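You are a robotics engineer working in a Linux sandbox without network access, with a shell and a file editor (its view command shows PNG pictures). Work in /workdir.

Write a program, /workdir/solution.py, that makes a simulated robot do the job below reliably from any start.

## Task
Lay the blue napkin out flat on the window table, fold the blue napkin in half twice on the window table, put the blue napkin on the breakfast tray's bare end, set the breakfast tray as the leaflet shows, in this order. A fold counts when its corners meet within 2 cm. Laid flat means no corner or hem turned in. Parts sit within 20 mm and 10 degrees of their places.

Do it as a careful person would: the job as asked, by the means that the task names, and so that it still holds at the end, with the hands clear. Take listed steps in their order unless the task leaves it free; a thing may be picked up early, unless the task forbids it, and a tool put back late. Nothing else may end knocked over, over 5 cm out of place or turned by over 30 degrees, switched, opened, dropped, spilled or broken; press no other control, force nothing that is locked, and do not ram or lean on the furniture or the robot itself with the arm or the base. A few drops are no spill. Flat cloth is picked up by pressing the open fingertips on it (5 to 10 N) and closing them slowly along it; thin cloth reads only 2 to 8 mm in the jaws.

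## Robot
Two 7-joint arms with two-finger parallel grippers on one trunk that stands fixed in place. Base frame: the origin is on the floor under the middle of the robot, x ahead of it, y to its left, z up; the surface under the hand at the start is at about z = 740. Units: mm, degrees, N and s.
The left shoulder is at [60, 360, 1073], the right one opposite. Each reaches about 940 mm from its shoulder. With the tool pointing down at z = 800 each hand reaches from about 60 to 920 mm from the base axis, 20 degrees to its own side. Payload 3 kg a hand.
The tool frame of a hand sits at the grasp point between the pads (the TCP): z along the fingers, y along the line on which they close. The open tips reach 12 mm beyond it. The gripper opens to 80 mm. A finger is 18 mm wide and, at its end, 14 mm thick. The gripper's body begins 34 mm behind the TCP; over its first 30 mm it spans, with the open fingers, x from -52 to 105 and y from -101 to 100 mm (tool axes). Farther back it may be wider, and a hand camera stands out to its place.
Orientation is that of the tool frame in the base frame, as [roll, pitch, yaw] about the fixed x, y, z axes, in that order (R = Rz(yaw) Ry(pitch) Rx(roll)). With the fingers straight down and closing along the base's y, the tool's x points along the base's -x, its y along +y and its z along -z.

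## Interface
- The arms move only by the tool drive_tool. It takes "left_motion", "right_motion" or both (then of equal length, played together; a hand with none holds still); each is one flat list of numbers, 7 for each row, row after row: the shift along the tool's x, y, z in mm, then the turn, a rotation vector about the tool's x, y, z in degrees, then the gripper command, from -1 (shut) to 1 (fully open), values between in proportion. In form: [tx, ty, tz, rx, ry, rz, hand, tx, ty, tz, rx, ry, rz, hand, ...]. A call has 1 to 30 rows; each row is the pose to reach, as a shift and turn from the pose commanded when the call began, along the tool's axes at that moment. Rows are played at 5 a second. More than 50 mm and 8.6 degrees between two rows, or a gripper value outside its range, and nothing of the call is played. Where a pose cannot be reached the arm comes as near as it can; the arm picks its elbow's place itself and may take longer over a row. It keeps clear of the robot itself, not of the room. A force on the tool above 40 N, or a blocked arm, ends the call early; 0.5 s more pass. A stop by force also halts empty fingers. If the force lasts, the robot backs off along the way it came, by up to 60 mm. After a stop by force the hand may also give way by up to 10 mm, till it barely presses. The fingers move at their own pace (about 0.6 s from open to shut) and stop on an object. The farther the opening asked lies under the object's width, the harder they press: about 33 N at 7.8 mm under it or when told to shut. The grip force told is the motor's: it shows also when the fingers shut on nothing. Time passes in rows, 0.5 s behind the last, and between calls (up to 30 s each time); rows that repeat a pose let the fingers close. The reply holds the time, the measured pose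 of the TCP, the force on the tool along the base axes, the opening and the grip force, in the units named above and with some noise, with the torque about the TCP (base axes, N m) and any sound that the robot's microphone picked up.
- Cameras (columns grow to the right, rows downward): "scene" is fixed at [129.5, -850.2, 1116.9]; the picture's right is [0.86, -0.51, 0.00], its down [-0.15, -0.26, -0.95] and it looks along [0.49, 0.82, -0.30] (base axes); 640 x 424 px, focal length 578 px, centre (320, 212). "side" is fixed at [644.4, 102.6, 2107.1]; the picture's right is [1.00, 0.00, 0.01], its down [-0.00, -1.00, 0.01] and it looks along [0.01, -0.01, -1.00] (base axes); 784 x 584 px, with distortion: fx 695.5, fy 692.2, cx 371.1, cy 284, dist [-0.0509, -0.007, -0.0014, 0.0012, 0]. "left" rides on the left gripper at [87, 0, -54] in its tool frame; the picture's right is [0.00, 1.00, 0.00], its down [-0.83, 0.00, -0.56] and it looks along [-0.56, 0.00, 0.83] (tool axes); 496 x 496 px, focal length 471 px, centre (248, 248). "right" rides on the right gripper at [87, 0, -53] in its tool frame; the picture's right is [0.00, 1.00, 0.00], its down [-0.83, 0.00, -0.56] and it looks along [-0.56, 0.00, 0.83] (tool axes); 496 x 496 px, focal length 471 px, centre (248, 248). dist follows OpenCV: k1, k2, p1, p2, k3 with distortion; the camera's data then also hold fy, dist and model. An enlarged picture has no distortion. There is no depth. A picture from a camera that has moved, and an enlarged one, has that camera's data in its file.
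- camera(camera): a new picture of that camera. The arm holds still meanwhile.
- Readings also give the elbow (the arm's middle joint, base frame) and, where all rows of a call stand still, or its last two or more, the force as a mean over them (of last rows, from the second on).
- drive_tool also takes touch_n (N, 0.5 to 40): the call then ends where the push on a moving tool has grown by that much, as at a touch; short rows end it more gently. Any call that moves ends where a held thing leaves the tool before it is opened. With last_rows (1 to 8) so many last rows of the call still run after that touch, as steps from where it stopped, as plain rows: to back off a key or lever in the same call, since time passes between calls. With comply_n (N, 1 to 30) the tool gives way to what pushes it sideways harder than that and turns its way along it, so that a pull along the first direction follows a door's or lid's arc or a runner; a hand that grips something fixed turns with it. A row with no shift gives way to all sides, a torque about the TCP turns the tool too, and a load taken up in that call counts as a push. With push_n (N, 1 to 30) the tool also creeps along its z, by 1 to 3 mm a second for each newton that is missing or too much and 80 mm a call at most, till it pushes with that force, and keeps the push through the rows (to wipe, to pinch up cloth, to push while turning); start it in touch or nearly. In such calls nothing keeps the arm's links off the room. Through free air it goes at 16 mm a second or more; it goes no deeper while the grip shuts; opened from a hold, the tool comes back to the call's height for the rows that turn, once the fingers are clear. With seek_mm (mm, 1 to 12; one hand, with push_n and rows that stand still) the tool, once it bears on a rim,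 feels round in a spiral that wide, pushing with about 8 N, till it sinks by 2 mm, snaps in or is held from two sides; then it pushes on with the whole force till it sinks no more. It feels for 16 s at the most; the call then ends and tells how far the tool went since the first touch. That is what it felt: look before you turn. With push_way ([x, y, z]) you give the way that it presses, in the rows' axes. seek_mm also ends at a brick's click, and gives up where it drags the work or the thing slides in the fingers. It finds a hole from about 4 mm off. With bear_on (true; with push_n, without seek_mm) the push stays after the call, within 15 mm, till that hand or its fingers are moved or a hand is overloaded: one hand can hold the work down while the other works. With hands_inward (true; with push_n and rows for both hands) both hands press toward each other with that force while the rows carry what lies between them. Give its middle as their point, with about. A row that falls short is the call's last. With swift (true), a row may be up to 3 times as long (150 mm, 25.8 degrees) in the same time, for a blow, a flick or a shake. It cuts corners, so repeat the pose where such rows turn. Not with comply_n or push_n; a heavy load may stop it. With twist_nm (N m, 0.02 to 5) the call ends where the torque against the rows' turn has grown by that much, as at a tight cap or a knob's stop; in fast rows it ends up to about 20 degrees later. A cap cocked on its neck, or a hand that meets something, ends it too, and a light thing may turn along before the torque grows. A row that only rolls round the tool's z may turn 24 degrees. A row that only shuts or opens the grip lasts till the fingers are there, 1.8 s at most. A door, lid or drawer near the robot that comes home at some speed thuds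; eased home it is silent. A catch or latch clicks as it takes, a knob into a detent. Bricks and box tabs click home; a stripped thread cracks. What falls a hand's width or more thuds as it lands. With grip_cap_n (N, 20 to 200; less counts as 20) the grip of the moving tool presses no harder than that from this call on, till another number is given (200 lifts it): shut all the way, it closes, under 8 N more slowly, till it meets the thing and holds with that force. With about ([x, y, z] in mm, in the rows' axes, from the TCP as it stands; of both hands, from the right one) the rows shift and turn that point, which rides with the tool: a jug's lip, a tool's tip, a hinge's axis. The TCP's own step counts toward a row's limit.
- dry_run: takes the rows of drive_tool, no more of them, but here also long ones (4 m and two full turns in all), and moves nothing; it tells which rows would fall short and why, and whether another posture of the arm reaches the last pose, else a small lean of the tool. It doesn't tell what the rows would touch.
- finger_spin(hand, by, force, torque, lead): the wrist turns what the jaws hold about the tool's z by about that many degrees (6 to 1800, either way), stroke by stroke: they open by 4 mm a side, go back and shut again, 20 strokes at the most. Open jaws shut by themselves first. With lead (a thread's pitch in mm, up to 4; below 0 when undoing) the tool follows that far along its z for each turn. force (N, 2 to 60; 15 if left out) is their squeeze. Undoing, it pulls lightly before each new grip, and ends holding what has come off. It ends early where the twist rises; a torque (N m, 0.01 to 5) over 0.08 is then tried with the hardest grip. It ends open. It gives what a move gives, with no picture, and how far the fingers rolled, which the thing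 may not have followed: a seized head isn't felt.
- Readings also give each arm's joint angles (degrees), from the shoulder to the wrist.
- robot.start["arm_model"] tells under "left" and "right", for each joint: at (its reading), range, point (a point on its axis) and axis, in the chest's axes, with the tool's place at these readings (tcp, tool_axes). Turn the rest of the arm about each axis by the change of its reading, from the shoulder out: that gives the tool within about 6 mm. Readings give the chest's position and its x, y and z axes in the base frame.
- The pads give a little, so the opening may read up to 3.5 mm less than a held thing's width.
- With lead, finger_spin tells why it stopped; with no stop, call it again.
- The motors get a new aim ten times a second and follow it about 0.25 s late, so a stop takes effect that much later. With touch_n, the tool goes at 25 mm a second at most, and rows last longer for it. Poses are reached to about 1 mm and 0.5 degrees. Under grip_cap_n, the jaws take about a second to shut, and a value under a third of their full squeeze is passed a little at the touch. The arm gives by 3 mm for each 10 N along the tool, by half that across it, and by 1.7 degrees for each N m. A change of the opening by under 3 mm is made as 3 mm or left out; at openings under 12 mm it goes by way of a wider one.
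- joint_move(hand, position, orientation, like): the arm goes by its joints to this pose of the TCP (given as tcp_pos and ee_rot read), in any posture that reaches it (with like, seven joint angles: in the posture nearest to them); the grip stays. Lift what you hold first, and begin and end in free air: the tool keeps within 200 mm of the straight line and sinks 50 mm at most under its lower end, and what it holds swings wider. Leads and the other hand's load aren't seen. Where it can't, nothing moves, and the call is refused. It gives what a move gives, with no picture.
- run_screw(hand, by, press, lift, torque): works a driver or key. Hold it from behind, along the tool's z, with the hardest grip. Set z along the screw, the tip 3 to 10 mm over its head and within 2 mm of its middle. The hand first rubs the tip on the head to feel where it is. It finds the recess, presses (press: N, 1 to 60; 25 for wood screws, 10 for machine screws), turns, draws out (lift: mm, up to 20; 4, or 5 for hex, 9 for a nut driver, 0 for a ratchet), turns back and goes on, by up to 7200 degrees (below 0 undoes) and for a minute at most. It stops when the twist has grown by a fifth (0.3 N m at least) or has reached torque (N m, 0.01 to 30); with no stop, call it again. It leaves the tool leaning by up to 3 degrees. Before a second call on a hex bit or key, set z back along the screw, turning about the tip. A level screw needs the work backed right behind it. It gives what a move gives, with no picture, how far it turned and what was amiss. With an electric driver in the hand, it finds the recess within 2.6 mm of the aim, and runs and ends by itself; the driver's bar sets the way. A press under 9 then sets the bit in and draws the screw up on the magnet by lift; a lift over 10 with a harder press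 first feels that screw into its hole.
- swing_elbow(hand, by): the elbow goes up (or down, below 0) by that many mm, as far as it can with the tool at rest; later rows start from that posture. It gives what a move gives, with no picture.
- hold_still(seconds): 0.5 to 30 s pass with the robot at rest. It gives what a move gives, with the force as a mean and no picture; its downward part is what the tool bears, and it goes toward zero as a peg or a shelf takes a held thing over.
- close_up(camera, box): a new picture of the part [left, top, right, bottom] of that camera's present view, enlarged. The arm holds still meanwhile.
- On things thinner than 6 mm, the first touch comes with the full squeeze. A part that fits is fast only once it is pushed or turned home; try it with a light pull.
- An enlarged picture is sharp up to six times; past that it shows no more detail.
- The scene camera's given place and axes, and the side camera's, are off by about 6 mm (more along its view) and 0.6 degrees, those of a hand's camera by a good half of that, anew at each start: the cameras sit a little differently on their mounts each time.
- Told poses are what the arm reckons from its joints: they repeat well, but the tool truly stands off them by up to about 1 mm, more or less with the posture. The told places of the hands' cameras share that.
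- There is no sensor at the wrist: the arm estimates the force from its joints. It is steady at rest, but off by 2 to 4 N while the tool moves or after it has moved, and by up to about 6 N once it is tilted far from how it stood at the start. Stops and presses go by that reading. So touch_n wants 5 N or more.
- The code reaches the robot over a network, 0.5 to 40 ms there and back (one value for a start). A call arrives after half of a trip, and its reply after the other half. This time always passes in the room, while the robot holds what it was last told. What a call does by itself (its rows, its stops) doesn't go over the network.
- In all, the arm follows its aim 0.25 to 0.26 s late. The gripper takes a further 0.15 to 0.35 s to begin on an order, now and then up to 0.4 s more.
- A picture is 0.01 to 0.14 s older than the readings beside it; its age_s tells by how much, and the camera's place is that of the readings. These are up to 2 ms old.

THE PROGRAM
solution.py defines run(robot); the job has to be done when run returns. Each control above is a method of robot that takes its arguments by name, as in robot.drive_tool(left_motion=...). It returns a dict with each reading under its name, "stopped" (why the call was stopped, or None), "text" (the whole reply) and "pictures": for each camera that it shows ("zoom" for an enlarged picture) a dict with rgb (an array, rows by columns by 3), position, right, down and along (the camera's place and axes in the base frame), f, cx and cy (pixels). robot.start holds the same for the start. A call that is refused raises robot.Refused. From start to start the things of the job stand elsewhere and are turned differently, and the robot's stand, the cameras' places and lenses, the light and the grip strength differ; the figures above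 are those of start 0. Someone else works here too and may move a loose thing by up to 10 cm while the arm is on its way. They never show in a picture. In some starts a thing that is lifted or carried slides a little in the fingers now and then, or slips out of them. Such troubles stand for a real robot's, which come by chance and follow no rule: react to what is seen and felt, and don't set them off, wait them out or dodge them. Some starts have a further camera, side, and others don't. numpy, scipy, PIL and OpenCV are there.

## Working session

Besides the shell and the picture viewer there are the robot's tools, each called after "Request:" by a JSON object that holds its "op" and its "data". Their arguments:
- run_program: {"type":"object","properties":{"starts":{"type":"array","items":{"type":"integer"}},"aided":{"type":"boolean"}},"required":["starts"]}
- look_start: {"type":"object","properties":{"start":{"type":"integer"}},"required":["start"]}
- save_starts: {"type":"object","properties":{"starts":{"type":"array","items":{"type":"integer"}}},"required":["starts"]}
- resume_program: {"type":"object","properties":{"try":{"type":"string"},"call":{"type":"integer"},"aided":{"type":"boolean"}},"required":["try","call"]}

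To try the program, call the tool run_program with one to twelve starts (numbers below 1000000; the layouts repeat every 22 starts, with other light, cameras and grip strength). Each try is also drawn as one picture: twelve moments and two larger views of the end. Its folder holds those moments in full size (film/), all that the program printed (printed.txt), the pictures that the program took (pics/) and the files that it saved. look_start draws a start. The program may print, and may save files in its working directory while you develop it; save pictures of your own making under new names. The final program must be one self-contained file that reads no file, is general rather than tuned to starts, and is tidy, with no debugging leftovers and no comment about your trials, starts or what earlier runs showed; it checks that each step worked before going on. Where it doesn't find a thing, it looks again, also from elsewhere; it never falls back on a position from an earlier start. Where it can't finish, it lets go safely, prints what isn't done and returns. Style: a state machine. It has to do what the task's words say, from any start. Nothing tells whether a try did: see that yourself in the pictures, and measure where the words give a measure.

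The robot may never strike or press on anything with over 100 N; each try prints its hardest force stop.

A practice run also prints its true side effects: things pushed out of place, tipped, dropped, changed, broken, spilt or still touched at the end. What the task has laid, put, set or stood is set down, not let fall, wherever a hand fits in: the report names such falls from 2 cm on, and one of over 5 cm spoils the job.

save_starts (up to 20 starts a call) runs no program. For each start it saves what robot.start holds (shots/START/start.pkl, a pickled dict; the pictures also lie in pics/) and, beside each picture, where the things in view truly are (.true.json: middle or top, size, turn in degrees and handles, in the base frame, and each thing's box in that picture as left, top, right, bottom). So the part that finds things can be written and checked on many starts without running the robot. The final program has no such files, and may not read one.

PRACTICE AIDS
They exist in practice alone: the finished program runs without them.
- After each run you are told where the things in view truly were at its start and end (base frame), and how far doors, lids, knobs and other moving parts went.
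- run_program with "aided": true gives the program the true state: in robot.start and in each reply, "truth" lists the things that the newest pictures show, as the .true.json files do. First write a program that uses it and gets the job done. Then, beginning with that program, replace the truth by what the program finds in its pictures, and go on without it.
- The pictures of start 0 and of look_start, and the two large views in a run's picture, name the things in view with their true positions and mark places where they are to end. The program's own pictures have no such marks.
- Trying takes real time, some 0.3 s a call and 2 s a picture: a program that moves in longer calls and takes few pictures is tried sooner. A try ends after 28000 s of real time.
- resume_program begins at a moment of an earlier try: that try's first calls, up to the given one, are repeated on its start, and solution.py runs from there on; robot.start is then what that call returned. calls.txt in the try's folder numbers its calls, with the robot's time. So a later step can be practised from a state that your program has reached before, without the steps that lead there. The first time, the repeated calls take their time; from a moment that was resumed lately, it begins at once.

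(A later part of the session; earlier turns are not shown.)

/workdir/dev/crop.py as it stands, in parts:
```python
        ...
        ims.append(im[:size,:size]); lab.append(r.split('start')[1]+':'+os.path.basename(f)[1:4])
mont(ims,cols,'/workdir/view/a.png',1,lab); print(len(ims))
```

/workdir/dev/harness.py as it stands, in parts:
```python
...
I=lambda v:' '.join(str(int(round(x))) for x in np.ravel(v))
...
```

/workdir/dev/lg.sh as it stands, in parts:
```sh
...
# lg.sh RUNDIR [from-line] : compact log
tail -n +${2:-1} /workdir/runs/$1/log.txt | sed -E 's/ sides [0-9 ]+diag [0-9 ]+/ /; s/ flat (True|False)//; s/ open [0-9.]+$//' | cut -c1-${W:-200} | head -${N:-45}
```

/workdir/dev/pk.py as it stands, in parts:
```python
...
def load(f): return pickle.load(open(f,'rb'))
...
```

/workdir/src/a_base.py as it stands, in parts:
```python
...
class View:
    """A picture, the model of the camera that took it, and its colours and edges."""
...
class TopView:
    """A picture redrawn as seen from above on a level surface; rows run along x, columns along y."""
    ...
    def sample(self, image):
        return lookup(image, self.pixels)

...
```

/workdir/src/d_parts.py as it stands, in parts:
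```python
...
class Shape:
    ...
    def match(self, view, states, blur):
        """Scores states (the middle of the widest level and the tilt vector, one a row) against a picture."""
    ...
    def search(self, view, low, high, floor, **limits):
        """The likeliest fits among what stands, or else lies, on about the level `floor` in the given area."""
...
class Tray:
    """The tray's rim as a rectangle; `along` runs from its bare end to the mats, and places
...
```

```bash
cd /workdir; cat dev/off.py; cat dev/sum.py; ls runs | tail -14; ls runs/051_start7 | head -30
```

```text
import sys,glob,pickle,os,re
os.makedirs('/tmp/o_start0',exist_ok=True); os.chdir('/tmp/o_start0')
for p in 'a_base,b_arms,c_cloth,d_parts,e_table,f_drape,h_job'.split(','): exec(compile(open(f'/workdir/src/{p}.py').read(),p,'exec'))
exec(open('/workdir/dev/harness.py').read())
log=keep=lambda *a:None
class Rob:
    class Refused(Exception): pass
    def __init__(s,S): s.start=pickle.load(open(f'/workdir/shots/{S%22}/start.pkl','rb'))
_J={}
def at_pic(rundir,n,z=741):
    """job, outline, true napkin for picture n of a run"""
    if rundir not in _J: _J[rundir]=restore(Rob(int(rundir.split('start')[1])),rundir)
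    j=_J[rundir]; d=pickle.load(open(glob.glob(f'/workdir/runs/{rundir}/p{n:03d}*.pkl')[0],'rb')); j.arms.now.update(d['now'])
    j.arms.call=lambda c,**a:{'pictures':{d['cam']:d['pic']}}
    return j,j.draper.outline(d['cam'],z),([t for t in d['truth'] if t['name']=='blue napkin'] or [None])[0]
def looks(run,pat):
    for f in sorted(glob.glob(f'/workdir/runs/{run}_start*/log.txt')):
        for l in open(f):
            if re.search(pat,l): yield f.split('/')[-2],int(l.split()[0][1:]),l
import sys,glob,re
run=sys.argv[1]; only=[int(a) for a in sys.argv[2:]]
for d in sorted(glob.glob(f'/workdir/runs/{run}_start*'),key=lambda d:int(d.split('start')[1])):
    S=int(d.split('start')[1]); out=[]
    if only and S not in only: continue
    for l in open(d+'/log.txt'):
        m=re.match(r'#(\d+) (\d+)s (.*)',l.strip())
        if not m: continue
        n,t,r=m.groups(); op=re.search(r'open ([\d.]+)',r); op=op.group(1).lstrip('0') if op else ''
        if r.startswith(('LOOK','TRAY')):
            k=r[5] if r[0]=='L' else 'T'; g=re.search(r'gaps ([\d ]*)',r).group(1).split() or ['?']; sz=re.search(r'size (\d+) (\d+) span (\d+) (\d+).*cuts ([-\d ]+) dent',r).groups()
            big=min(int(sz[0]),int(sz[1]))>300
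            out.append(f"|#{n} {t}s "+((f"L{op}"+('['+sz[4].replace(' ',',')+']' if big else '')) if k=='0' else 'F'+k+'g'+','.join(g[:2] if k=='1' else g[-1:])+f'({sz[0]}x{sz[1]}/{sz[2]}x{sz[3]})')+('FLAT' if 'flat True' in r else ''))
        elif r.startswith('stroked'): out.append('stroke')
        elif r.startswith('drawn'): out.append('d'+'/'.join(r.split()[2:7:2]))
        elif r.startswith('side'): out.append('side'+r.split()[1])
        elif r.startswith('opened'): out.append('open'+op)
        elif r.startswith('hems'): out.append(r[4:].split('stalls')[0].replace(' ','').replace('),(',' ').strip('[()]'))
        elif r.startswith('taut'): out.append('taut'+r.split()[1])
        elif r.startswith('laid'): out.append(r.split()[1]+op)
        elif r.startswith('slid '): out.append('slid'+op)
        elif r.startswith('pinched') and re.search(r' w0\.[0-5] ',r): out.append('miss')
        elif r.startswith('SETBACK'): out.append('SB:'+re.sub(r' L\[.*','',r[8:]).replace("the napkin",'').replace('place on','').replace("'s rim can be pinched",'pl')[:34])
        elif r.startswith('STOP'): out.append('STOP:'+r[20:70])
        elif r.startswith(('FOLD','TRAY')): out.append(r.split()[0]+'g'+re.search(r'gaps ([\d ]+)',r).group(1).strip().replace(' ',','))
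        elif r.startswith('NOTE'): out.append('note')
        elif r.startswith('no far'): out.append('nofar')
    print(S,re.sub(' +',' ',' '.join(out)))
050_start9
051_start12
051_start13
051_start14
051_start15
051_start16
051_start17
051_start18
051_start19
051_start20
051_start21
051_start7
051_start9
052_start16
calls.txt
film
film.png
log.txt
o012.png
o019.png
o028.png
o039.png
o046.png
o053.png
o071.png
o080.png
o096.png
o097.png
o105.png
o137.png
o154.png
o161.png
o179.png
o203.png
o212.png
o219.png
o228.png
o233.png
o239.png
o246.png
p002_left.pkl
p003_right.pkl
p004_left.pkl
p006_left.pkl
```

```bash
cd /workdir; cat > dev/ed.py <<'E'
exec(open('/workdir/dev/off.py').read())
for rd in sorted(glob.glob('/workdir/runs/05[01]_start*')+glob.glob('/workdir/runs/04[5-9]_start*')):
    fs=sorted(glob.glob(rd+'/p*.pkl'))[:9]
    ds=[pickle.load(open(f,'rb')) for f in fs]
    ks=[i for i,d in enumerate(ds) if d['cam']=='right']
    if len(ks)<3 or int(os.path.basename(fs[0])[1:4])>3: continue
    d=ds[ks[2]-1]
    ax=Rotation.from_euler('xyz',d['now']['left_ee_rot'],degrees=True).as_matrix(); v=View(d['pic'],ax@d['mount']['left'])
    try: tray=Tray(v)
    except Exception as e: print(rd,e); continue
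    top=TopView(v,(380,tray.low[1]-100),(tray.low[0]-8,tray.high[1]),TABLE-30,0.5)
    light=np.median(top.sample(v.channels[...,0]),1); xs=top.xy[:,0,0]
    rise=(light[16:]-light[:-16])*top.seen.mean(1).round()[:-16]
    e0=xs[np.argmax(rise)+8]
    g=ndimage.gaussian_filter1d(light,2,order=1)*top.seen.mean(1).round()
    k=np.argmax(g); 
    i=np.searchsorted(xs,513)
    print(rd[-12:],e0,xs[k],'tray',round(tray.low[0],1),I(v.origin),I(10*light[i:i+56:4]))
E
python dev/ed.py
```

```text
s/045_start0 525.5 455.5 tray 560.0 405 415 1152 35 35 35 35 36 41 41 42 47 51 52 52 52 51
s/045_start1 526.0 451.0 tray 559.4 400 364 1158 33 33 33 33 33 38 40 39 44 50 52 52 52 52
/045_start10 521.5 453.0 tray 558.0 403 414 1155 34 33 33 38 40 40 45 50 51 51 51 51 50 51
/045_start11 525.5 451.5 tray 560.0 400 417 1155 34 34 34 34 36 39 40 41 47 50 52 52 51 51
s/045_start2 525.0 456.5 tray 558.0 407 262 1153 37 37 37 37 38 44 45 44 50 53 54 53 53 53
s/045_start3 525.5 457.5 tray 556.0 407 364 1150 33 33 34 33 33 39 41 41 46 50 52 52 51 51
s/045_start4 526.0 454.0 tray 560.0 404 462 1146 30 31 31 31 30 35 40 41 42 47 49 50 49 49
s/045_start5 525.5 455.5 tray 558.0 405 413 1149 31 31 31 31 32 37 40 40 43 47 49 49 49 48
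s/045_start6 525.5 452.0 tray 556.9 401 362 1156 37 37 37 37 37 42 43 43 48 52 54 54 54 53
s/045_start7 525.0 453.0 tray 560.0 403 367 1151 35 35 34 34 36 40 41 42 48 51 52 52 52 52
s/045_start8 524.0 454.0 tray 560.0 404 366 1152 34 33 33 33 40 41 41 44 49 50 51 50 50 49
s/045_start9 525.5 455.0 tray 559.0 406 464 1148 33 34 33 33 33 39 40 40 46 50 51 51 51 51
s/049_start0 530.0 455.0 tray 562.0 404 414 1152 35 35 35 35 36 40 41 42 47 50 52 52 52 51
/049_start14 525.0 453.5 tray 560.0 403 368 1157 30 30 30 31 33 38 39 40 47 50 51 50 50 50
s/049_start2 525.0 456.5 tray 556.0 407 262 1152 35 35 35 35 36 43 44 44 50 52 53 53 52 52
/049_start20 524.0 452.5 tray 560.0 402 266 1155 34 34 34 34 39 41 41 45 49 51 51 51 51 50
s/049_start8 523.5 453.5 tray 560.0 404 364 1152 33 33 33 33 39 41 41 45 49 50 50 50 50 49
s/050_start0 525.5 454.5 tray 562.0 404 415 1153 34 35 35 35 36 40 41 42 47 50 52 52 52 51
/050_start14 524.5 452.5 tray 560.0 402 368 1157 31 31 31 31 34 39 40 40 47 50 51 50 50 50
/050_start15 527.5 455.5 tray 562.0 405 459 1152 33 33 34 34 34 34 39 40 40 46 50 51 51 51
/050_start17 523.5 451.5 tray 558.0 402 467 1153 32 32 32 32 39 40 40 45 49 51 51 51 50 50
s/050_start2 525.0 456.5 tray 558.0 407 263 1152 37 37 37 37 38 44 45 44 51 53 54 53 53 53
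/050_start20 523.5 453.5 tray 558.0 403 268 1154 34 34 34 35 39 40 41 46 50 51 51 51 50 50
s/050_start8 524.0 454.0 tray 560.0 404 366 1153 34 33 33 33 38 41 41 43 49 50 51 50 50 49
s/050_start9 525.5 455.0 tray 560.0 405 464 1149 33 33 33 33 34 39 40 40 47 50 51 51 51 50
/051_start12 525.5 453.5 tray 559.1 402 365 1162 37 37 37 37 37 42 43 43 51 54 55 54 54 54
/051_start13 524.5 450.5 tray 560.0 401 465 1155 29 29 29 29 34 37 38 39 47 49 50 49 49 49
/051_start14 524.5 453.5 tray 560.0 403 369 1157 31 31 31 31 34 39 39 40 47 50 51 50 50 50
/051_start15 527.5 455.5 tray 562.0 405 460 1152 33 33 34 34 34 34 39 40 40 47 50 51 51 51
/051_start16 525.5 454.5 tray 560.0 402 464 1156 31 31 31 31 31 39 40 40 48 51 52 52 52 52
/051_start17 523.5 452.0 tray 558.0 402 467 1152 32 32 32 33 39 41 41 45 49 51 51 51 50 50
/051_start18 524.5 457.0 tray 560.0 405 367 1157 34 35 35 35 36 41 42 42 49 51 52 52 52 52
/051_start19 528.0 451.0 tray 562.0 401 366 1157 35 35 35 35 35 35 40 41 41 45 50 52 52 52
/051_start20 523.5 453.5 tray 558.0 403 268 1153 34 34 34 34 39 40 41 45 49 51 51 51 50 50
/051_start21 525.0 452.0 tray 560.0 401 418 1155 33 33 33 33 33 40 41 41 47 51 52 52 52 51
s/051_start7 529.0 452.5 tray 560.0 402 367 1152 35 35 35 35 37 40 41 42 48 51 52 52 52 52
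s/051_start9 525.5 455.0 tray 560.0 405 464 1149 33 33 33 33 33 39 40 40 47 50 51 51 51 50
```

```bash
cd /workdir; ls shots/7/ shots/7/pics; python - <<'E'
import json,glob
for f in glob.glob('/workdir/shots/7/pics/*scene*.true.json'):
    d=json.load(open(f))
    for t in (d if isinstance(d,list) else d.get('things',d)):
        print(str(t)[:260])
E
grep -n "edge" src/*.py | grep -v "^src/a_base" | cut -c1-170
```

```text
shots/7/:
pics
start.pkl

shots/7/pics:
000_left.json
000_left.png
000_left.true.json
000_right.json
000_right.png
000_right.true.json
000_scene.json
000_scene.png
000_scene.true.json
000_side.json
000_side.png
000_side.true.json
{'name': 'blue napkin', 'centre': [719.0, 51.0, 758.0], 'corners': [[722.0, 133.0, 750.0], [620.0, -3.0, 748.0], [712.0, -70.0, 751.0], [783.0, 136.0, 746.0]], 'top_z': 813.0, 'own_corners': [[718.0, 83.0, 741.0], [783.0, 136.0, 746.0], [671.0, -26.0, 741.0], 
{'name': 'window table', 'top': [925.0, 50.0, 740.0], 'size': [1070.0, 800.0], 'yaw': -90.0}
{'name': "breakfast tray's bare end", 'top': [673.0, 375.0, 747.0], 'size': [226.0, 206.0], 'yaw': -90.0}
{'name': 'coffee bowl', 'centre': [772.0, -230.0, 782.0], 'size': [106.0, 103.0, 61.0], 'yaw': -83.0, 'tilt': 0, 'foot_top_z': [752.0, 813.0], 'box': [390, 230, 456, 283]}
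{'name': 'egg cup', 'centre': [847.0, -376.0, 761.0], 'size': [48.0, 48.0, 42.0], 'yaw': -125.0, 'tilt': 0, 'foot_top_z': [740.0, 782.0], 'box': [484, 289, 519, 330]}
{'name': 'butter pot', 'centre': [565.0, -222.0, 766.0], 'size': [50.0, 50.0, 40.0], 'yaw': 66.0, 'tilt': 19, 'foot_top_z': [737.0, 796.0], 'box': [277, 253, 314, 289]}
{'name': 'boiled egg', 'centre': [772.0, -331.0, 779.0], 'size': [42.0, 42.0, 54.0], 'yaw': -5.0, 'tilt': 0, 'foot_top_z': [752.0, 806.0], 'box': [426, 270, 455, 305]}
{'name': 'butter pot lid', 'centre': [631.0, -315.0, 767.0], 'size': [52.0, 52.0, 30.0], 'yaw': -88.0, 'tilt': 0, 'foot_top_z': [752.0, 782.0], 'box': [328, 284, 363, 309]}
{'name': 'breakfast tray', 'centre': [745.0, 375.0, 750.0], 'size': [250.0, 370.0, 20.0], 'yaw': -90.0, 'tilt': 0, 'foot_top_z': [740.0, 760.0], 'box': [271, 163, 426, 199]}
{'name': 'crockery board', 'centre': [707.0, -267.0, 751.0], 'size': [200.0, 240.0, 23.0], 'yaw': -88.0, 'tilt': 0, 'foot_top_z': [740.0, 763.0], 'box': [308, 261, 481, 330]}
src/b_arms.py:69:                edge = seen_from.carry(points - errors[:, None])
src/b_arms.py:70:                total += view.edge_match(edge, np.cross(edge - view.origin, tangents @ seen_from.axes.T), blur)
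src/c_cloth.py:39:    def wedge(self, tip, radius=24.0):
src/c_cloth.py:46:        return Spot(point, self.wedge(point, radius)[1])
src/c_cloth.py:79:                inward = across(along) * np.sign(self.wedge(self.rim[start])[1] @ across(along))
src/d_parts.py:7:    sharp edges as (radius, height, degrees in sight, weight), `sides` the heights between which its
src/d_parts.py:54:        edges = view.edge_match(np.hstack([on_arcs, point(r, h, angle)]), np.hstack([arc_normals, side_normals]), blur)
src/d_parts.py:57:        return edges * (0.1 + 0.9 * ramp(colours, 0.1, 0.7))
src/e_table.py:9:    """What is known of the table: its front edge, the tray with its mats, and the crockery."""
src/e_table.py:19:        self.edge = self.middle = self.far = None
src/e_table.py:67:        floor = np.where(body[:, 0] < self.edge - 12, 0, TABLE + np.where(body[:, 1] < self.middle - 165, self.BOARD, 8))
src/e_table.py:90:    def see_edge(self, view):
src/e_table.py:91:        """The table's front edge: where the dark floor gives way to the underside of the light top."""
src/e_table.py:95:        self.edge = float(top.xy[np.argmax(rise) + 4, 0, 0])
src/e_table.py:105:        near, far, tray = self.edge, self.far - 20, self.tray
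src/e_table.py:192:        spots = [spot for spot in (vec(self.edge + x, middle + y) for y in (0, 70, -50) for x in (135, 75, 205))
src/f_drape.py:36:        self.origin = vec(place.edge, place.lane - np.clip(place.lane, -play, play), TABLE)
src/f_drape.py:44:        """Their poses `x` from the table's edge and `z` over its top, the fingers tilted ahead by `tilt`."""
src/f_drape.py:65:        """A point given from the table's front edge, the middle of its free part and its top."""
src/f_drape.py:66:        return vec(self.place.edge + x, self.place.lane + y, TABLE + z)
src/f_drape.py:77:        outline = Outline(view, (place.edge - 3, place.middle - 270), (place.far + 30, place.tray.high[1] + 20), z)
src/f_drape.py:175:        if here.p[2] < TABLE + 60 and here.p[0] > self.place.edge + 20:
src/f_drape.py:181:        if here.p[0] < self.place.edge + 200:
src/f_drape.py:206:        """Hangs the napkin from the left hand and draws it over the table's edge, so that a corner trails."""
src/f_drape.py:237:        return [spot for _, spot in sorted(choices, key=lambda choice: -choice[0]) if spot.point[0] > self.place.edge + 20]
src/f_drape.py:240:        """Draws the napkin over the table's edge with both hands and lets go with the right, so that
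src/f_drape.py:255:                if tip.point[0] < held[0] - 110 and outline.wedge(tip.point)[0] < 130]
src/f_drape.py:265:            slant = share * np.clip((180 - outline.wedge(end)[0]) / 90, 0, 1)
src/f_drape.py:288:        """Draws the napkin by its far hem over the table's edge and lays it down."""
src/f_drape.py:295:        """Lays the napkin from the far side, and leaves the held hem hanging over the table's edge."""
src/f_drape.py:303:        """Presses on the napkin near its far hem and draws it from the table's edge to the middle."""
src/f_drape.py:397:        """Where to press on the napkin, in its own axes, to slide it over the table's edge or back."""
src/f_drape.py:404:        """Slides a folded napkin that hangs over the table's edge back onto the table."""
src/f_drape.py:414:        goal = vec(self.place.edge + 128, sheet.centre[1])
src/f_drape.py:418:        """Slides the near hem out over the table's edge, scoops it up with the lower fingers and takes it
src/f_drape.py:430:                raise Setback("a hand finds no way to the table's edge")
src/f_drape.py:434:            raise Setback("a hand has met something at the table's edge")
src/f_drape.py:459:        outline = Outline(view, (self.place.edge - 1, middle[1] - 65), middle + 65, TABLE + 1)
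src/f_drape.py:471:        """Lifts the napkin by its near hem, draws it over the table's edge till half of it lies on the
src/f_drape.py:486:        """Carries the folded napkin by its near hem to the tray and draws it over the table's edge and
src/h_job.py:49:        if self.place.edge and not any(map(self.draper.holds, HANDS)):
src/h_job.py:58:        place.see_edge(place.see_tray())
src/h_job.py:62:        place.see_edge(place.see_tray())
src/h_job.py:66:        log('survey edge', place.edge, 'mid', round(place.middle), 'lane', round(place.lane)) #D
src/h_job.py:89:        hanging = self.outline.points[:, 0].min() < self.place.edge and self.slides < 2
src/h_job.py:129:                and abs(hem.inward[0]) > 0.7 and min(hem.left[0], hem.right[0]) > self.place.edge]
src/h_job.py:159:        doubled = self.outline.wedge(self.tip, 100)[0] < 70
src/h_job.py:161:        log('drawn span', round(length), 'wedge', round(self.outline.wedge(self.tip, 100)[0]), 'side', round(norm(spots[0].point - self.tip)) if spots el
```

```bash
cd /workdir; for f in runs/04[0-9]_start*/log.txt runs/05*_start*/log.txt; do grep -E "^#[0-9]+ [0-9]+s (LOOK 2|TRAY|REVIEW)" $f | sed -E "s|^|$(echo $f | cut -c6-16 | tr -d '/l') |; s/ sides [0-9 ]+diag/ diag/; s/ c [0-9 -]+a-?[0-9]+ flat (True|False)//; s/gaps ([0-9]+ ){5}/gap /; s/\|.*//; s/ [0-9]+s / /; s/_start/_/"; done | awk '{print}' | cut -c1-100 | head -90; grep -h " corner " runs/04[5-9]*/log.txt runs/051*/log.txt | awk '{printf "%s:%d ", substr($4,1,1), $5-525}'
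```

```text
040_20 #26 LOOK 2 size 167 166 span 172 170 diag 234 230 cuts 0 1 2 4 dent 4 gap 11 
041_20 #1 LOOK 2 size 167 166 span 173 170 diag 234 234 cuts 0 1 2 0 dent 5 gap 9 
041_20 #21 TRAY size 166 158 span 173 169 diag 226 225 cuts 0 -1 2 5 dent 11 gap 86 
042_20 #1 LOOK 2 size 167 166 span 173 170 diag 233 234 cuts 0 1 2 1 dent 5 gap 9 
042_20 #8 LOOK 2 size 162 165 span 166 169 diag 227 227 cuts 2 3 2 1 dent 4 gap 9 
042_20 #28 TRAY size 153 160 span 165 166 diag 221 214 cuts 1 4 1 4 dent 13 gap 50 
045_0 #147 LOOK 2 size 169 163 span 172 173 diag 231 234 cuts 2 -1 2 1 dent 3 gap 13 
045_0 #154 LOOK 2 size 162 164 span 166 169 diag 228 226 cuts 0 2 2 1 dent 4 gap 13 
045_0 #172 TRAY size 163 173 span 168 178 diag 230 230 cuts 6 6 2 1 dent 6 gap 16 
045_10 #235 LOOK 2 size 163 155 span 165 160 diag 221 221 cuts 3 2 1 3 dent 3 gap 9 
045_10 #242 LOOK 2 size 155 155 span 159 158 diag 217 211 cuts 0 4 2 4 dent 4 gap 8 
045_10 #260 TRAY size 168 156 span 173 158 diag 222 225 cuts 3 2 5 3 dent 3 gap 7 
045_10 #267 TRAY size 169 157 span 172 158 diag 223 226 cuts 4 1 4 4 dent 4 gap 7 
045_2 #137 LOOK 2 size 168 165 span 172 170 diag 235 232 cuts 1 1 0 3 dent 4 gap 13 
045_2 #144 LOOK 2 size 161 163 span 163 170 diag 225 229 cuts 2 2 2 -1 dent 3 gap 14 
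045_2 #162 TRAY size 163 165 span 168 172 diag 231 230 cuts -1 1 1 1 dent 5 gap 9 
045_2 #169 TRAY size 162 169 span 167 173 diag 232 231 cuts 1 3 1 1 dent 5 gap 9 
045_5 #154 LOOK 2 size 161 158 span 166 161 diag 223 221 cuts 2 3 1 2 dent 5 gap 11 
045_5 #161 LOOK 2 size 156 157 span 159 160 diag 219 217 cuts 1 2 1 3 dent 3 gap 12 
045_5 #179 TRAY size 169 159 span 174 161 diag 227 225 cuts 1 3 4 4 dent 4 gap 10 
045_5 #186 TRAY size 170 159 span 174 161 diag 227 226 cuts 1 3 5 4 dent 5 gap 10 
045_6 #119 LOOK 2 size 162 158 span 167 167 diag 218 229 cuts 3 -6 5 3 dent 5 gap 16 
045_6 #126 LOOK 2 size 153 153 span 161 163 diag 218 212 cuts 1 3 -3 2 dent 5 gap 15 
045_6 #144 TRAY size 170 166 span 176 169 diag 233 227 cuts 1 4 4 6 dent 4 gap 16 
045_6 #151 TRAY size 169 164 span 175 168 diag 231 228 cuts 1 3 4 5 dent 4 gap 17 
045_7 #120 LOOK 2 size 166 158 span 171 170 diag 220 230 cuts 3 -5 6 4 dent 6 gap 26 
045_7 #127 LOOK 2 size 155 155 span 162 166 diag 216 215 cuts 4 1 -1 4 dent 7 gap 25 
045_7 #145 TRAY size 171 171 span 176 173 diag 233 228 cuts 3 8 6 6 dent 7 gap 27 
045_7 #152 TRAY size 171 170 span 175 173 diag 233 229 cuts 3 8 6 5 dent 6 gap 26 
045_8 #156 LOOK 2 size 163 157 span 166 160 diag 222 221 cuts 2 1 2 4 dent 4 gap 9 
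045_8 #163 LOOK 2 size 157 157 span 159 159 diag 218 218 cuts 3 2 1 2 dent 3 gap 9 
045_8 #181 TRAY size 201 141 span 232 206 diag 248 286 cuts -10 -13 15 -30 dent 32 gap 182 
051_12 #163 LOOK 2 size 166 162 span 170 168 diag 226 233 cuts 1 -3 5 2 dent 5 gap 14 
051_12 #182 LOOK 2 size 161 164 span 171 167 diag 230 227 cuts 3 0 -4 3 dent 3 gap 12 
051_12 #204 TRAY size 162 163 span 170 168 diag 226 231 cuts 0 -3 4 1 dent 5 gap 10 
051_14 #308 LOOK 2 size 169 165 span 173 172 diag 231 232 cuts 2 0 3 4 dent 5 gap 13 
051_14 #327 LOOK 2 size 165 165 span 173 168 diag 233 227 cuts 2 3 -1 4 dent 4 gap 9 
051_14 #349 TRAY size 161 169 span 164 171 diag 226 229 cuts 4 4 3 1 dent 4 gap 12 
051_17 #221 LOOK 2 size 167 169 span 171 174 diag 223 235 cuts 5 -1 11 4 dent 10 gap 19 
051_17 #240 LOOK 2 size 157 168 span 164 171 diag 227 219 cuts 5 4 -2 6 dent 6 gap 18 
051_17 #262 TRAY size 171 167 span 176 169 diag 231 227 cuts 2 6 6 6 dent 6 gap 16 
051_17 #270 TRAY size 170 167 span 175 169 diag 231 226 cuts 2 6 6 6 dent 7 gap 16 
051_19 #188 LOOK 2 size 168 165 span 172 173 diag 232 225 cuts 1 1 2 9 dent 7 gap 30 
051_19 #207 LOOK 2 size 164 166 span 168 170 diag 231 231 cuts 3 -2 0 4 dent 3 gap 26 
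051_19 #229 TRAY size 180 168 span 186 180 diag 236 233 cuts 10 3 1 11 dent 12 gap 31 
051_19 #237 TRAY size 180 169 span 185 179 diag 235 228 cuts 11 3 1 16 dent 11 gap 31 
051_20 #211 LOOK 2 size 161 157 span 164 161 diag 224 218 cuts 1 3 0 4 dent 4 gap 13 
051_20 #230 LOOK 2 size 156 157 span 158 162 diag 217 216 cuts 3 3 2 2 dent 4 gap 13 
051_20 #252 TRAY size 168 157 span 173 159 diag 226 222 cuts 0 4 4 4 dent 5 gap 11 
051_20 #260 TRAY size 167 157 span 173 160 diag 226 224 cuts 0 2 4 4 dent 4 gap 11 
051_9 #153 LOOK 2 size 169 165 span 171 169 diag 233 234 cuts 1 0 2 2 dent 4 gap 14 
051_9 #172 LOOK 2 size 162 165 span 167 169 diag 231 228 cuts 0 1 0 2 dent 4 gap 11 
051_9 #194 TRAY size 162 165 span 165 170 diag 228 228 cuts 0 1 3 2 dent 4 gap 6 
l:17 r:13 l:24 r:15 l:11 r:10 l:13 r:10 l:22 r:17 l:20 r:12 l:14 r:20 l:22 r:12 l:19 r:23 l:28 r:12 l:19 r:20 l:29 r:16 l:23 r:21 l:15 r:9 l:14 r:13 l:23 r:24 l:22 r:17 l:17 r:16 l:15 r:17 l:11 r:27 l:3 r:24 l:-3 r:14 l:23 r:8 l:25 r:16 l:26 r:11 l:17 r:19 l:19 r:10 l:16 r:21 l:13 r:23 l:24 r:14 
```

```bash
cd /workdir; python dev/sum.py 051 13 15 18 21 14
```

```text
13 |#12 11s L.2 d293/83/259 |#28 42s L.26 d288/90/307 |#44 71s L.28 d294/62/108 |#60 100s L.3 d375/81/109 d403/51/107 d393/61/108 |#87 158s L.27 d392/60/107 d388/62/109 d399/74/100 side100 open.38 taut270 toward.85 |#134 266s L.81 slid.96 |#141 280s L.96[7,-1,3,-2]FLAT SB:the jaws have not got the hem flat |#160 320s L.96[1,0,4,-1] slid.96 |#167 334s L.96[8,-1,2,-2]FLAT SB:the jaws have not got the hem flat |#186 374s L.94[2,-1,4,-1] 326,-179 d367/71/104 d368/55/104 d364/62/104 |#213 437s L.25 d383/75/108 d381/72/109 d393/66/98 |#240 495s L.31
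14 |#12 10s L.17 d288/97/302 |#28 38s L.29 d389/99/208 side208 open.58 taut227 toward.72 |#65 114s L.69 222,177 taut193 away.74 |#82 149s L.77 307,9 taut245 toward.83 |#97 179s L.75 slid.91 |#104 192s L.91[5,12,-12,4] 316,-179 298,0 taut239 toward.86 |#119 222s L.76 slid.9 |#127 238s L.91[5,9,-9,8] 320,-180 298,-2 taut238 toward.81 |#142 270s L.74 slid.91 |#150 289s L.91[4,8,-11,9] 324,-180 293,-2 d351/102/310 |#166 320s L.43 d339/98/108 |#182 351s L.31 d360/100/153 side153 open.4 taut255 toward.81 |#219 425s L.76 slid.97 |#226 439s L.97[4,12,6,1]FLAT |#251 496s F1g11,21(166x330/169x342) |#283 554s F1g11,22(331x166/339x167) |#308 609s F2g13(169x165/173x172) |#327 644s F2g9(165x165/173x168) |#349 688s FTg12(161x169/164x171)
15 |#12 13s L.2 d250/100/195 |#28 42s L.21 d251/108/81 |#44 71s L.18 d242/118/106 |#60 102s L.2 d326/64/108 d336/63/87 d324/63/109 |#87 161s L.31 d326/101/110 |#103 192s L.31 d320/50/107 |#119 220s L.27 d390/60/108 d373/47/108 d391/71/99 side99 open.37 taut258 toward.44 |#166 319s L.38 d388/57/98 d387/55/101 d383/64/108 |#193 379s L.3 d336/52/106 d335/53/105 d346/51/107 |#220 442s L.24 d379/54/100 d377/52/107 d381/48/108 |#247 502s L.27
18 |#12 11s L.22 d331/82/172 |#28 40s L.33 d378/96/208 side208 open.68 taut255 toward.9 |#65 116s L.81 209,-177 taut185 away.65 |#80 149s L.68 203,-178 d366/97/207 side207 open.52 SB:no pl |#108 208s L.56 274,22 taut242 toward.85 |#122 234s L.8 slid.98 |#129 247s L.98[4,4,19,1] d367/100/187 side187 open.59 taut253 toward.82 |#165 320s L.76 slid.96 |#172 333s L.95[1,35,5,4] d378/94/159 side159 open.45 taut239 toward.7 |#211 411s L.66 d272/79/107 |#228 444s L.25 d365/105/105 d365/105/106 d358/101/106 side106 open.56 taut261 SB: has slipped out |#281 558s L.19
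21 |#12 11s L.2 d316/72/99 |#28 42s L.27 d355/90/108 d353/90/107 d343/72/107 |#55 107s L.27 d366/66/186 d352/93/107 d380/92/123 side123 open.54 taut252 toward.76 |#103 212s L.69 slid.87 |#112 235s L.88 296,-178 293,-2 taut246 toward.76 |#126 265s L.72 slid.86 |#134 282s L.87 315,-5 276,-179 taut281 toward.75 |#149 315s L.69 slid.84 |#157 331s L.84 268,-179 278,-4 d392/51/109 d388/51/109 d374/58/231 |#184 390s L.34 d353/87/103 d360/70/108 d380/49/108 |#211 450s L.28 d378/53/109 d381/52/110 d387/49/177 |#238 509s L.32
```

```bash
cd /workdir; cat dev/mont.py | head -20; ls runs/051_start15/o*.png | xargs -n1 basename | tr '\n' ' '; python - <<'E'
import cv2,glob,numpy as np
fs=sorted(glob.glob('/workdir/runs/051_start15/o*.png'))
fs=[f for f in fs if 118<=int(f[-7:-4])<=247]
ims=[]
for f in fs:
    im=cv2.imread(f)[::-1,::-1][:,250:750]; im=cv2.resize(im,None,fx=.55,fy=.55,interpolation=cv2.INTER_AREA)
    cv2.putText(im,f[-7:-4],(3,14),0,.5,(0,0,255),1); ims.append(im)
h=min(i.shape[0] for i in ims); w=min(i.shape[1] for i in ims)
while len(ims)%5: ims.append(ims[0]*0)
cv2.imwrite('/workdir/view/a.png',np.vstack([np.hstack([i[:h,:w] for i in ims[k:k+5]]) for k in range(0,len(ims),5)]))
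E
```

```text
import cv2, numpy as np
def mont(ims, cols, out, scale=1.0, labels=None):
    ims=[cv2.resize(i,None,fx=scale,fy=scale,interpolation=cv2.INTER_AREA) if scale!=1 else i.copy() for i in ims]
    h=max(i.shape[0] for i in ims); w=max(i.shape[1] for i in ims)
    rows=(len(ims)+cols-1)//cols
    M=np.zeros((rows*h,cols*w,3),np.uint8)
    for k,i in enumerate(ims):
        if i.ndim==2: i=cv2.cvtColor(i,cv2.COLOR_GRAY2BGR)
        i=np.ascontiguousarray(i)
        if labels: cv2.putText(i,str(labels[k]),(4,16),0,0.55,(0,255,0),2)
        M[k//cols*h:k//cols*h+i.shape[0],k%cols*w:k%cols*w+i.shape[1]]=i
    cv2.imwrite(out,M)
o012.png o021.png o028.png o037.png o044.png o053.png o060.png o069.png o074.png o080.png o087.png o096.png o103.png o112.png o119.png o128.png o133.png o139.png o150.png o166.png o175.png o180.png o186.png o193.png o202.png o207.png o213.png o220.png o229.png o234.png o240.png o247.png 
```

View /workdir/view/a.png

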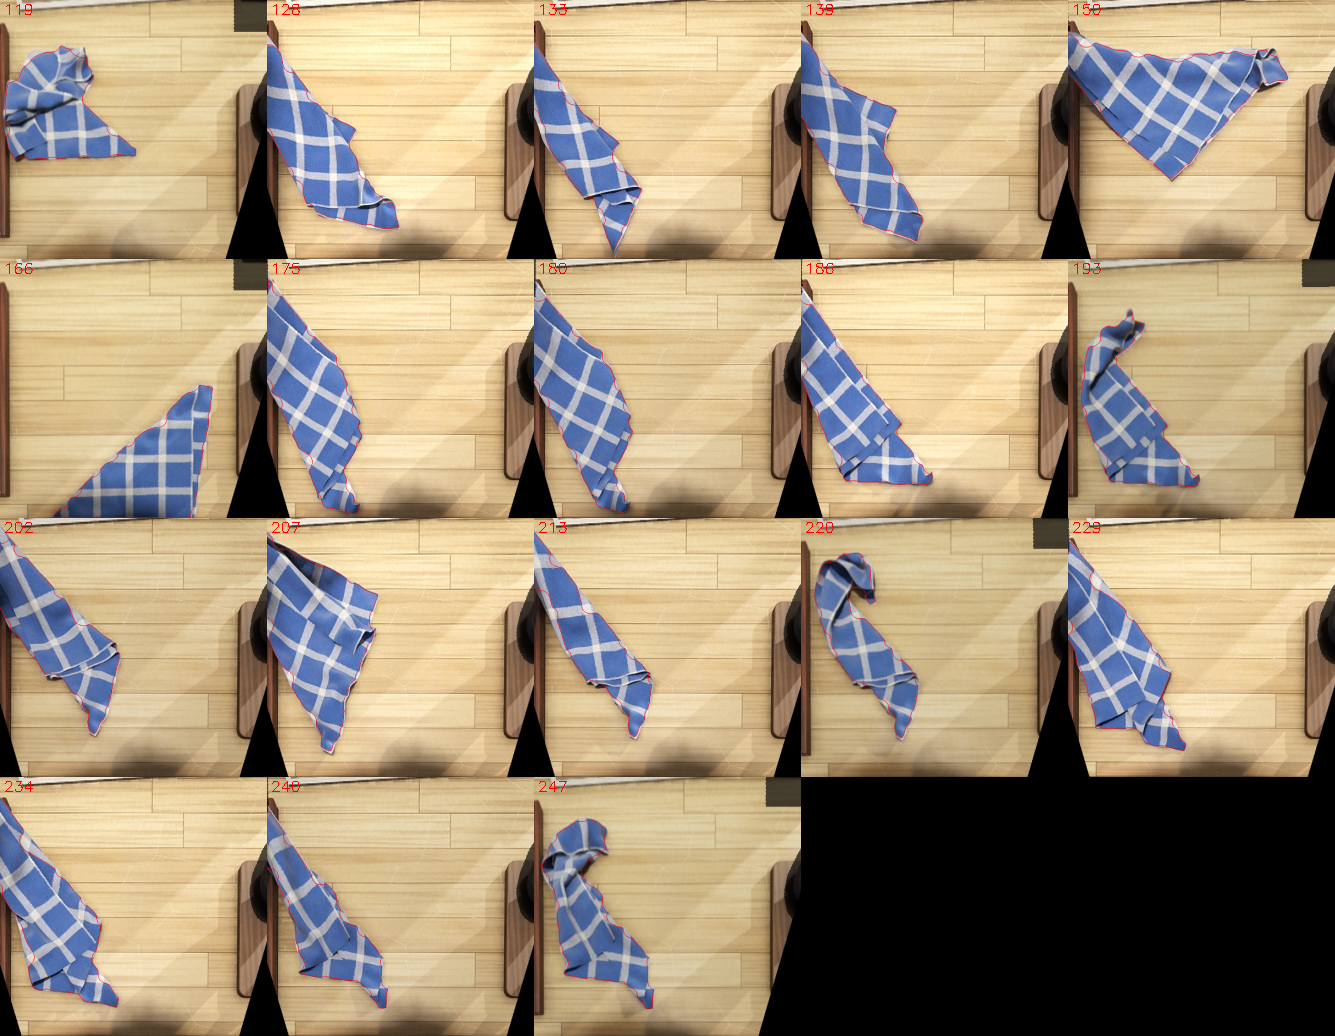

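```bash
cd /workdir; for r in 043 044 045 046 047 048 051; do python dev/sum.py $r 2>/dev/null; done > /tmp/all.txt; wc /tmp/all.txt; python - <<'E'
import re,collections
T=open('/tmp/all.txt').read()
print('side events')
for m in re.finditer(r'((?:d\d+/\d+/\d+ )+)(?:miss )*side(\d+) ([^|]*)\|#\d+ \d+s (L[.\d]+)',T):
    print(m.group(1).split()[-1],len(m.group(1).split()),m.group(3).strip()[:46],end=' ;  ')
print()
c=collections.Counter()
for m in re.finditer(r'((?:d\d+/\d+/\d+ )+)',T):
    ds=[tuple(map(int,x[1:].split('/'))) for x in m.group(1).split()]
    for k,d in enumerate(ds):
        if ds[0][0]>352:
            c[k,'dbl' if ds[k-1][1]<70 and k else 'wide' if k else '', 'spread' if d[1]>=70 and d[2]>140 else 'dbl' if d[1]<70 else 'wide']+=1
for k in sorted(c): print(k,c[k])
E
```

```text
   29  1596 11953 /tmp/all.txt
side events
d387/92/163 1 open.62 taut250 toward.9 ;  d355/73/226 1 open.52 SB:no pl ;  d374/73/143 1 open.28 taut248 toward.76 ;  d394/90/161 1 open.62 miss taut246 toward.89 ;  d378/72/190 3 open.24 taut303 toward.38 ;  d377/96/160 2 open.57 taut263 toward.85 ;  d385/94/213 1 open.6 taut231 toward.69 ;  d399/93/315 1 open.85 miss taut268 toward.9 ;  d402/93/191 1 open.67 miss taut274 toward.88 ;  d384/95/192 1 open.55 taut263 toward.86 ;  d387/96/188 1 open.64 taut253 toward.91 ;  d387/87/106 3 open.39 SB:no pl ;  d360/92/177 1 open.37 SB:no pl ;  d375/94/182 1 open.65 SB: has slipped out ;  d369/101/184 1 open.2 taut253 toward.72 ;  d365/81/221 1 open.35 SB:no pl ;  d367/89/193 3 open.55 SB:no pl ;  d403/91/165 1 open.67 miss miss taut277 toward.9 ;  d386/93/194 1 open.58 taut257 toward.85 ;  d389/92/190 1 open.65 miss taut253 toward.92 ;  d399/74/100 3 open.38 taut270 toward.85 ;  d389/99/208 1 open.58 taut227 toward.72 ;  d360/100/153 1 open.4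 taut255 toward.81 ;  d391/71/99 3 open.37 taut258 toward.44 ;  d392/94/205 1 open.58 taut266 toward.9 ;  d390/91/166 2 open.63 SB:a hand has not come down on ;  d372/83/107 3 open.41 taut252 toward.89 ;  d378/96/208 1 open.68 taut255 toward.9 ;  d366/97/207 1 open.52 SB:no pl ;  d367/100/187 1 open.59 taut253 toward.82 ;  d378/94/159 1 open.45 taut239 toward.7 ;  d358/101/106 3 open.56 taut261 SB: has slipped out ;  d403/94/152 1 open.56 taut276 toward.85 ;  d375/99/158 2 open.58 taut265 toward.89 ;  d391/89/244 1 open.63 miss miss taut226 toward.77 ;  d380/92/123 3 open.54 taut252 toward.76 ;  
(0, '', 'dbl') 12
(0, '', 'spread') 25
(0, '', 'wide') 12
(1, 'dbl', 'dbl') 7
(1, 'dbl', 'spread') 2
(1, 'dbl', 'wide') 3
(1, 'wide', 'dbl') 4
(1, 'wide', 'spread') 1
(1, 'wide', 'wide') 7
(2, 'dbl', 'dbl') 8
(2, 'dbl', 'wide') 3
(2, 'wide', 'dbl') 3
(2, 'wide', 'spread') 2
(2, 'wide', 'wide') 5
```

```bash
cd /workdir; python - <<'E'
import re
for l in open('/tmp/all.txt'):
    segs=[re.sub(r'^#\d+ \d+s ','',s.strip()) for s in l.split('|')[1:]]
    out=[]
    for s in segs:
        m=re.match(r'L([.\d]+)(\[[-\d,]+\])?(FLAT)?',s)
        if not m: continue
        act='F' if m.group(3) else 'slid' if 'slid' in s else 'stroke' if 'stroke' in s else 'N' if re.search(r'side\d+.*toward',s) else 'c' if re.search(r' d\d',s) else ('T' if 'toward' in s else 'A')+re.search(r'taut(\d+)',s).group(1) if 'taut' in s else '?'
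        if act=='slid': continue
        out.append(m.group(1)+((m.group(2) or '') if act!='F' else '')+act if float(m.group(1))>.5 or act!='c' else '-')
    print(l.split()[0],' '.join(out))
E
```

```text
20 
20 
0 - .3N .96[4,6,-1,33]stroke .98F
1 - .5N .89[7,-3,-6,28]T219 .89[6,-6,-6,31]T169 .82?
2 - .31N .99F
3 .21N - - - - .35N .91[32,5,-3,31]stroke .94[0,10,-5,32]stroke .96[-1,10,-5,3]?
4 - .27? .27? .27? .27? .27? .27? .27? .27? .27? .27? .27? .27? .27? .27? .27? .27? .27? .27? .27? .27? .27? .27?
5 - .33N .78T246 .97F
6 .2N .99F
7 .21N .97F
8 - - .29N .96F
9 - .33N .99F - .38?
10 - - - - .56T247 .97[5,-1,13,0]N .97F
11 - - - - - .55?
7 
7 
7 
7 .21? .2N .98F - .26?
9 - .36N .99F
12 - .28N 1.0F
13 - - - - .27N .96F .96F .94[2,-1,4,-1]c - .31?
14 - .29N .69A193 .77T245 .91[5,12,-12,4]T239 .91[5,9,-9,8]T238 .91[4,8,-11,9]c - .31N .97F
15 - - - - - - .27N - - - .27?
16 - .34N .98F .67T281 .97F
17 - - - .29N .97F
18 - .33N .81A185 .68c .56T242 .98[4,4,19,1]N .95[1,35,5,4]N .66c - .19?
19 .21N .97[1,13,1,2]N .97F
20 - - .31N .87T270 .99F
21 - - .27N .88T246 .87T281 .84c - - .32?
```

```bash
cd /workdir; cat > dev/ov.py <<'E'
import cv2,glob,sys,numpy as np
ims=[]
for a in sys.argv[2:]:
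    rd,lo,hi=a.split(':')
    for f in sorted(glob.glob(f'/workdir/runs/{rd}/o*.png'),key=lambda f:int(f.split('/o')[-1][:-4])):
        n=int(f.split('/o')[-1][:-4])
        if int(lo)<=n<=int(hi):
            im=cv2.imread(f)[::-1,::-1]; im=im[:,-510:-10] if im.shape[1]>600 else im; s=.5 if im.shape[1]>300 else 1.5
            im=cv2.resize(im,None,fx=s,fy=s,interpolation=cv2.INTER_AREA); c=np.zeros((215,250,3),np.uint8); im=im[-215:,:250]; c[:im.shape[0],:im.shape[1]]=im
            cv2.putText(c,str(n),(3,14),0,.5,(0,0,255),1); ims.append(c)
k=int(sys.argv[1])
while len(ims)%k: ims.append(ims[0]*0)
cv2.imwrite('/workdir/view/a.png',np.vstack([np.hstack(ims[i:i+k]) for i in range(0,len(ims),k)]))
E
python dev/ov.py 6 051_start13:12:53 051_start15:12:53 051_start15:87:112; grep -E "pinched|drawn" runs/051_start13/log.txt | head -6 | cut -c1-200;  grep -E "pinched|drawn" runs/051_start15/log.txt | head -6| cut -c1-200
```

```text
#17 18s pinched 48.0 L[717 99 775|-31] w3.6 fz-1 R[471 -172 1120|0] w80.1 fz2 | 712 178 741, 801 240 741, 719 101 759, 703 97 753 open 0.18
#21 30s drawn span 293 wedge 83 side 259 L[849 374 875|-40] w3.6 fz-0 R[538 130 1100|0] w80.1 fz2 | 630 284 741, 691 173 741, 826 325 811, 840 366 850 open 0.27
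#33 49s pinched 48.0 L[704 217 777|1] w3.2 fz-0 R[470 -168 1120|-0] w80.1 fz1 | 633 291 761, 682 206 751, 841 281 746, 832 228 741 open 0.23
#37 60s drawn span 288 wedge 90 side 307 L[850 374 875|-40] w3.1 fz1 R[539 130 1100|0] w80.1 fz1 | 880 423 805, 829 370 845, 667 198 746, 654 223 753 open 0.28
#49 79s pinched 48.0 L[734 197 776|13] w2.7 fz0 R[469 -168 1120|0] w80.1 fz1 | 874 313 763, 816 250 744, 668 206 746, 655 226 753 open 0.25
#53 90s drawn span 294 wedge 62 side 108 L[850 376 876|-40] w2.7 fz0 R[540 129 1099|-0] w80.1 fz1 | 610 242 755, 755 193 742, 825 407 813, 801 305 745 open 0.3
#17 21s pinched 48.0 L[756 99 776|-46] w3.2 fz1 R[471 -170 1120|0] w80.0 fz-0 | 806 164 741, 867 208 745, 757 98 763, 726 91 748 open 0.17
#21 32s drawn span 250 wedge 100 side 195 L[855 374 876|-40] w3.2 fz-2 R[542 129 1099|-0] w80.0 fz-2 | 696 266 741, 762 201 741, 858 368 865, 830 353 848 open 0.21
#33 50s pinched 48.0 L[786 238 775|-12] w2.4 fz-1 R[470 -168 1120|0] w80.0 fz-2 | 700 276 746, 764 211 741, 860 242 766, 834 212 741 open 0.19
#37 61s drawn span 251 wedge 108 side 81 L[853 375 875|-40] w2.4 fz-1 R[542 129 1100|-0] w80.0 fz-2 | 814 431 806, 854 302 792, 722 221 741, 789 216 741 open 0.2
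#49 79s pinched 48.0 L[801 232 775|3] w3.6 fz1 R[470 -167 1120|-0] w80.0 fz-2 | 768 293 743, 875 272 750, 722 242 764, 793 232 760 open 0.15
#53 91s drawn span 242 wedge 118 side 106 L[854 374 875|-40] w3.6 fz-1 R[541 129 1101|-0] w80.0 fz-2 | 708 239 741, 767 263 741, 805 413 825, 852 372 859 open 0.21
```

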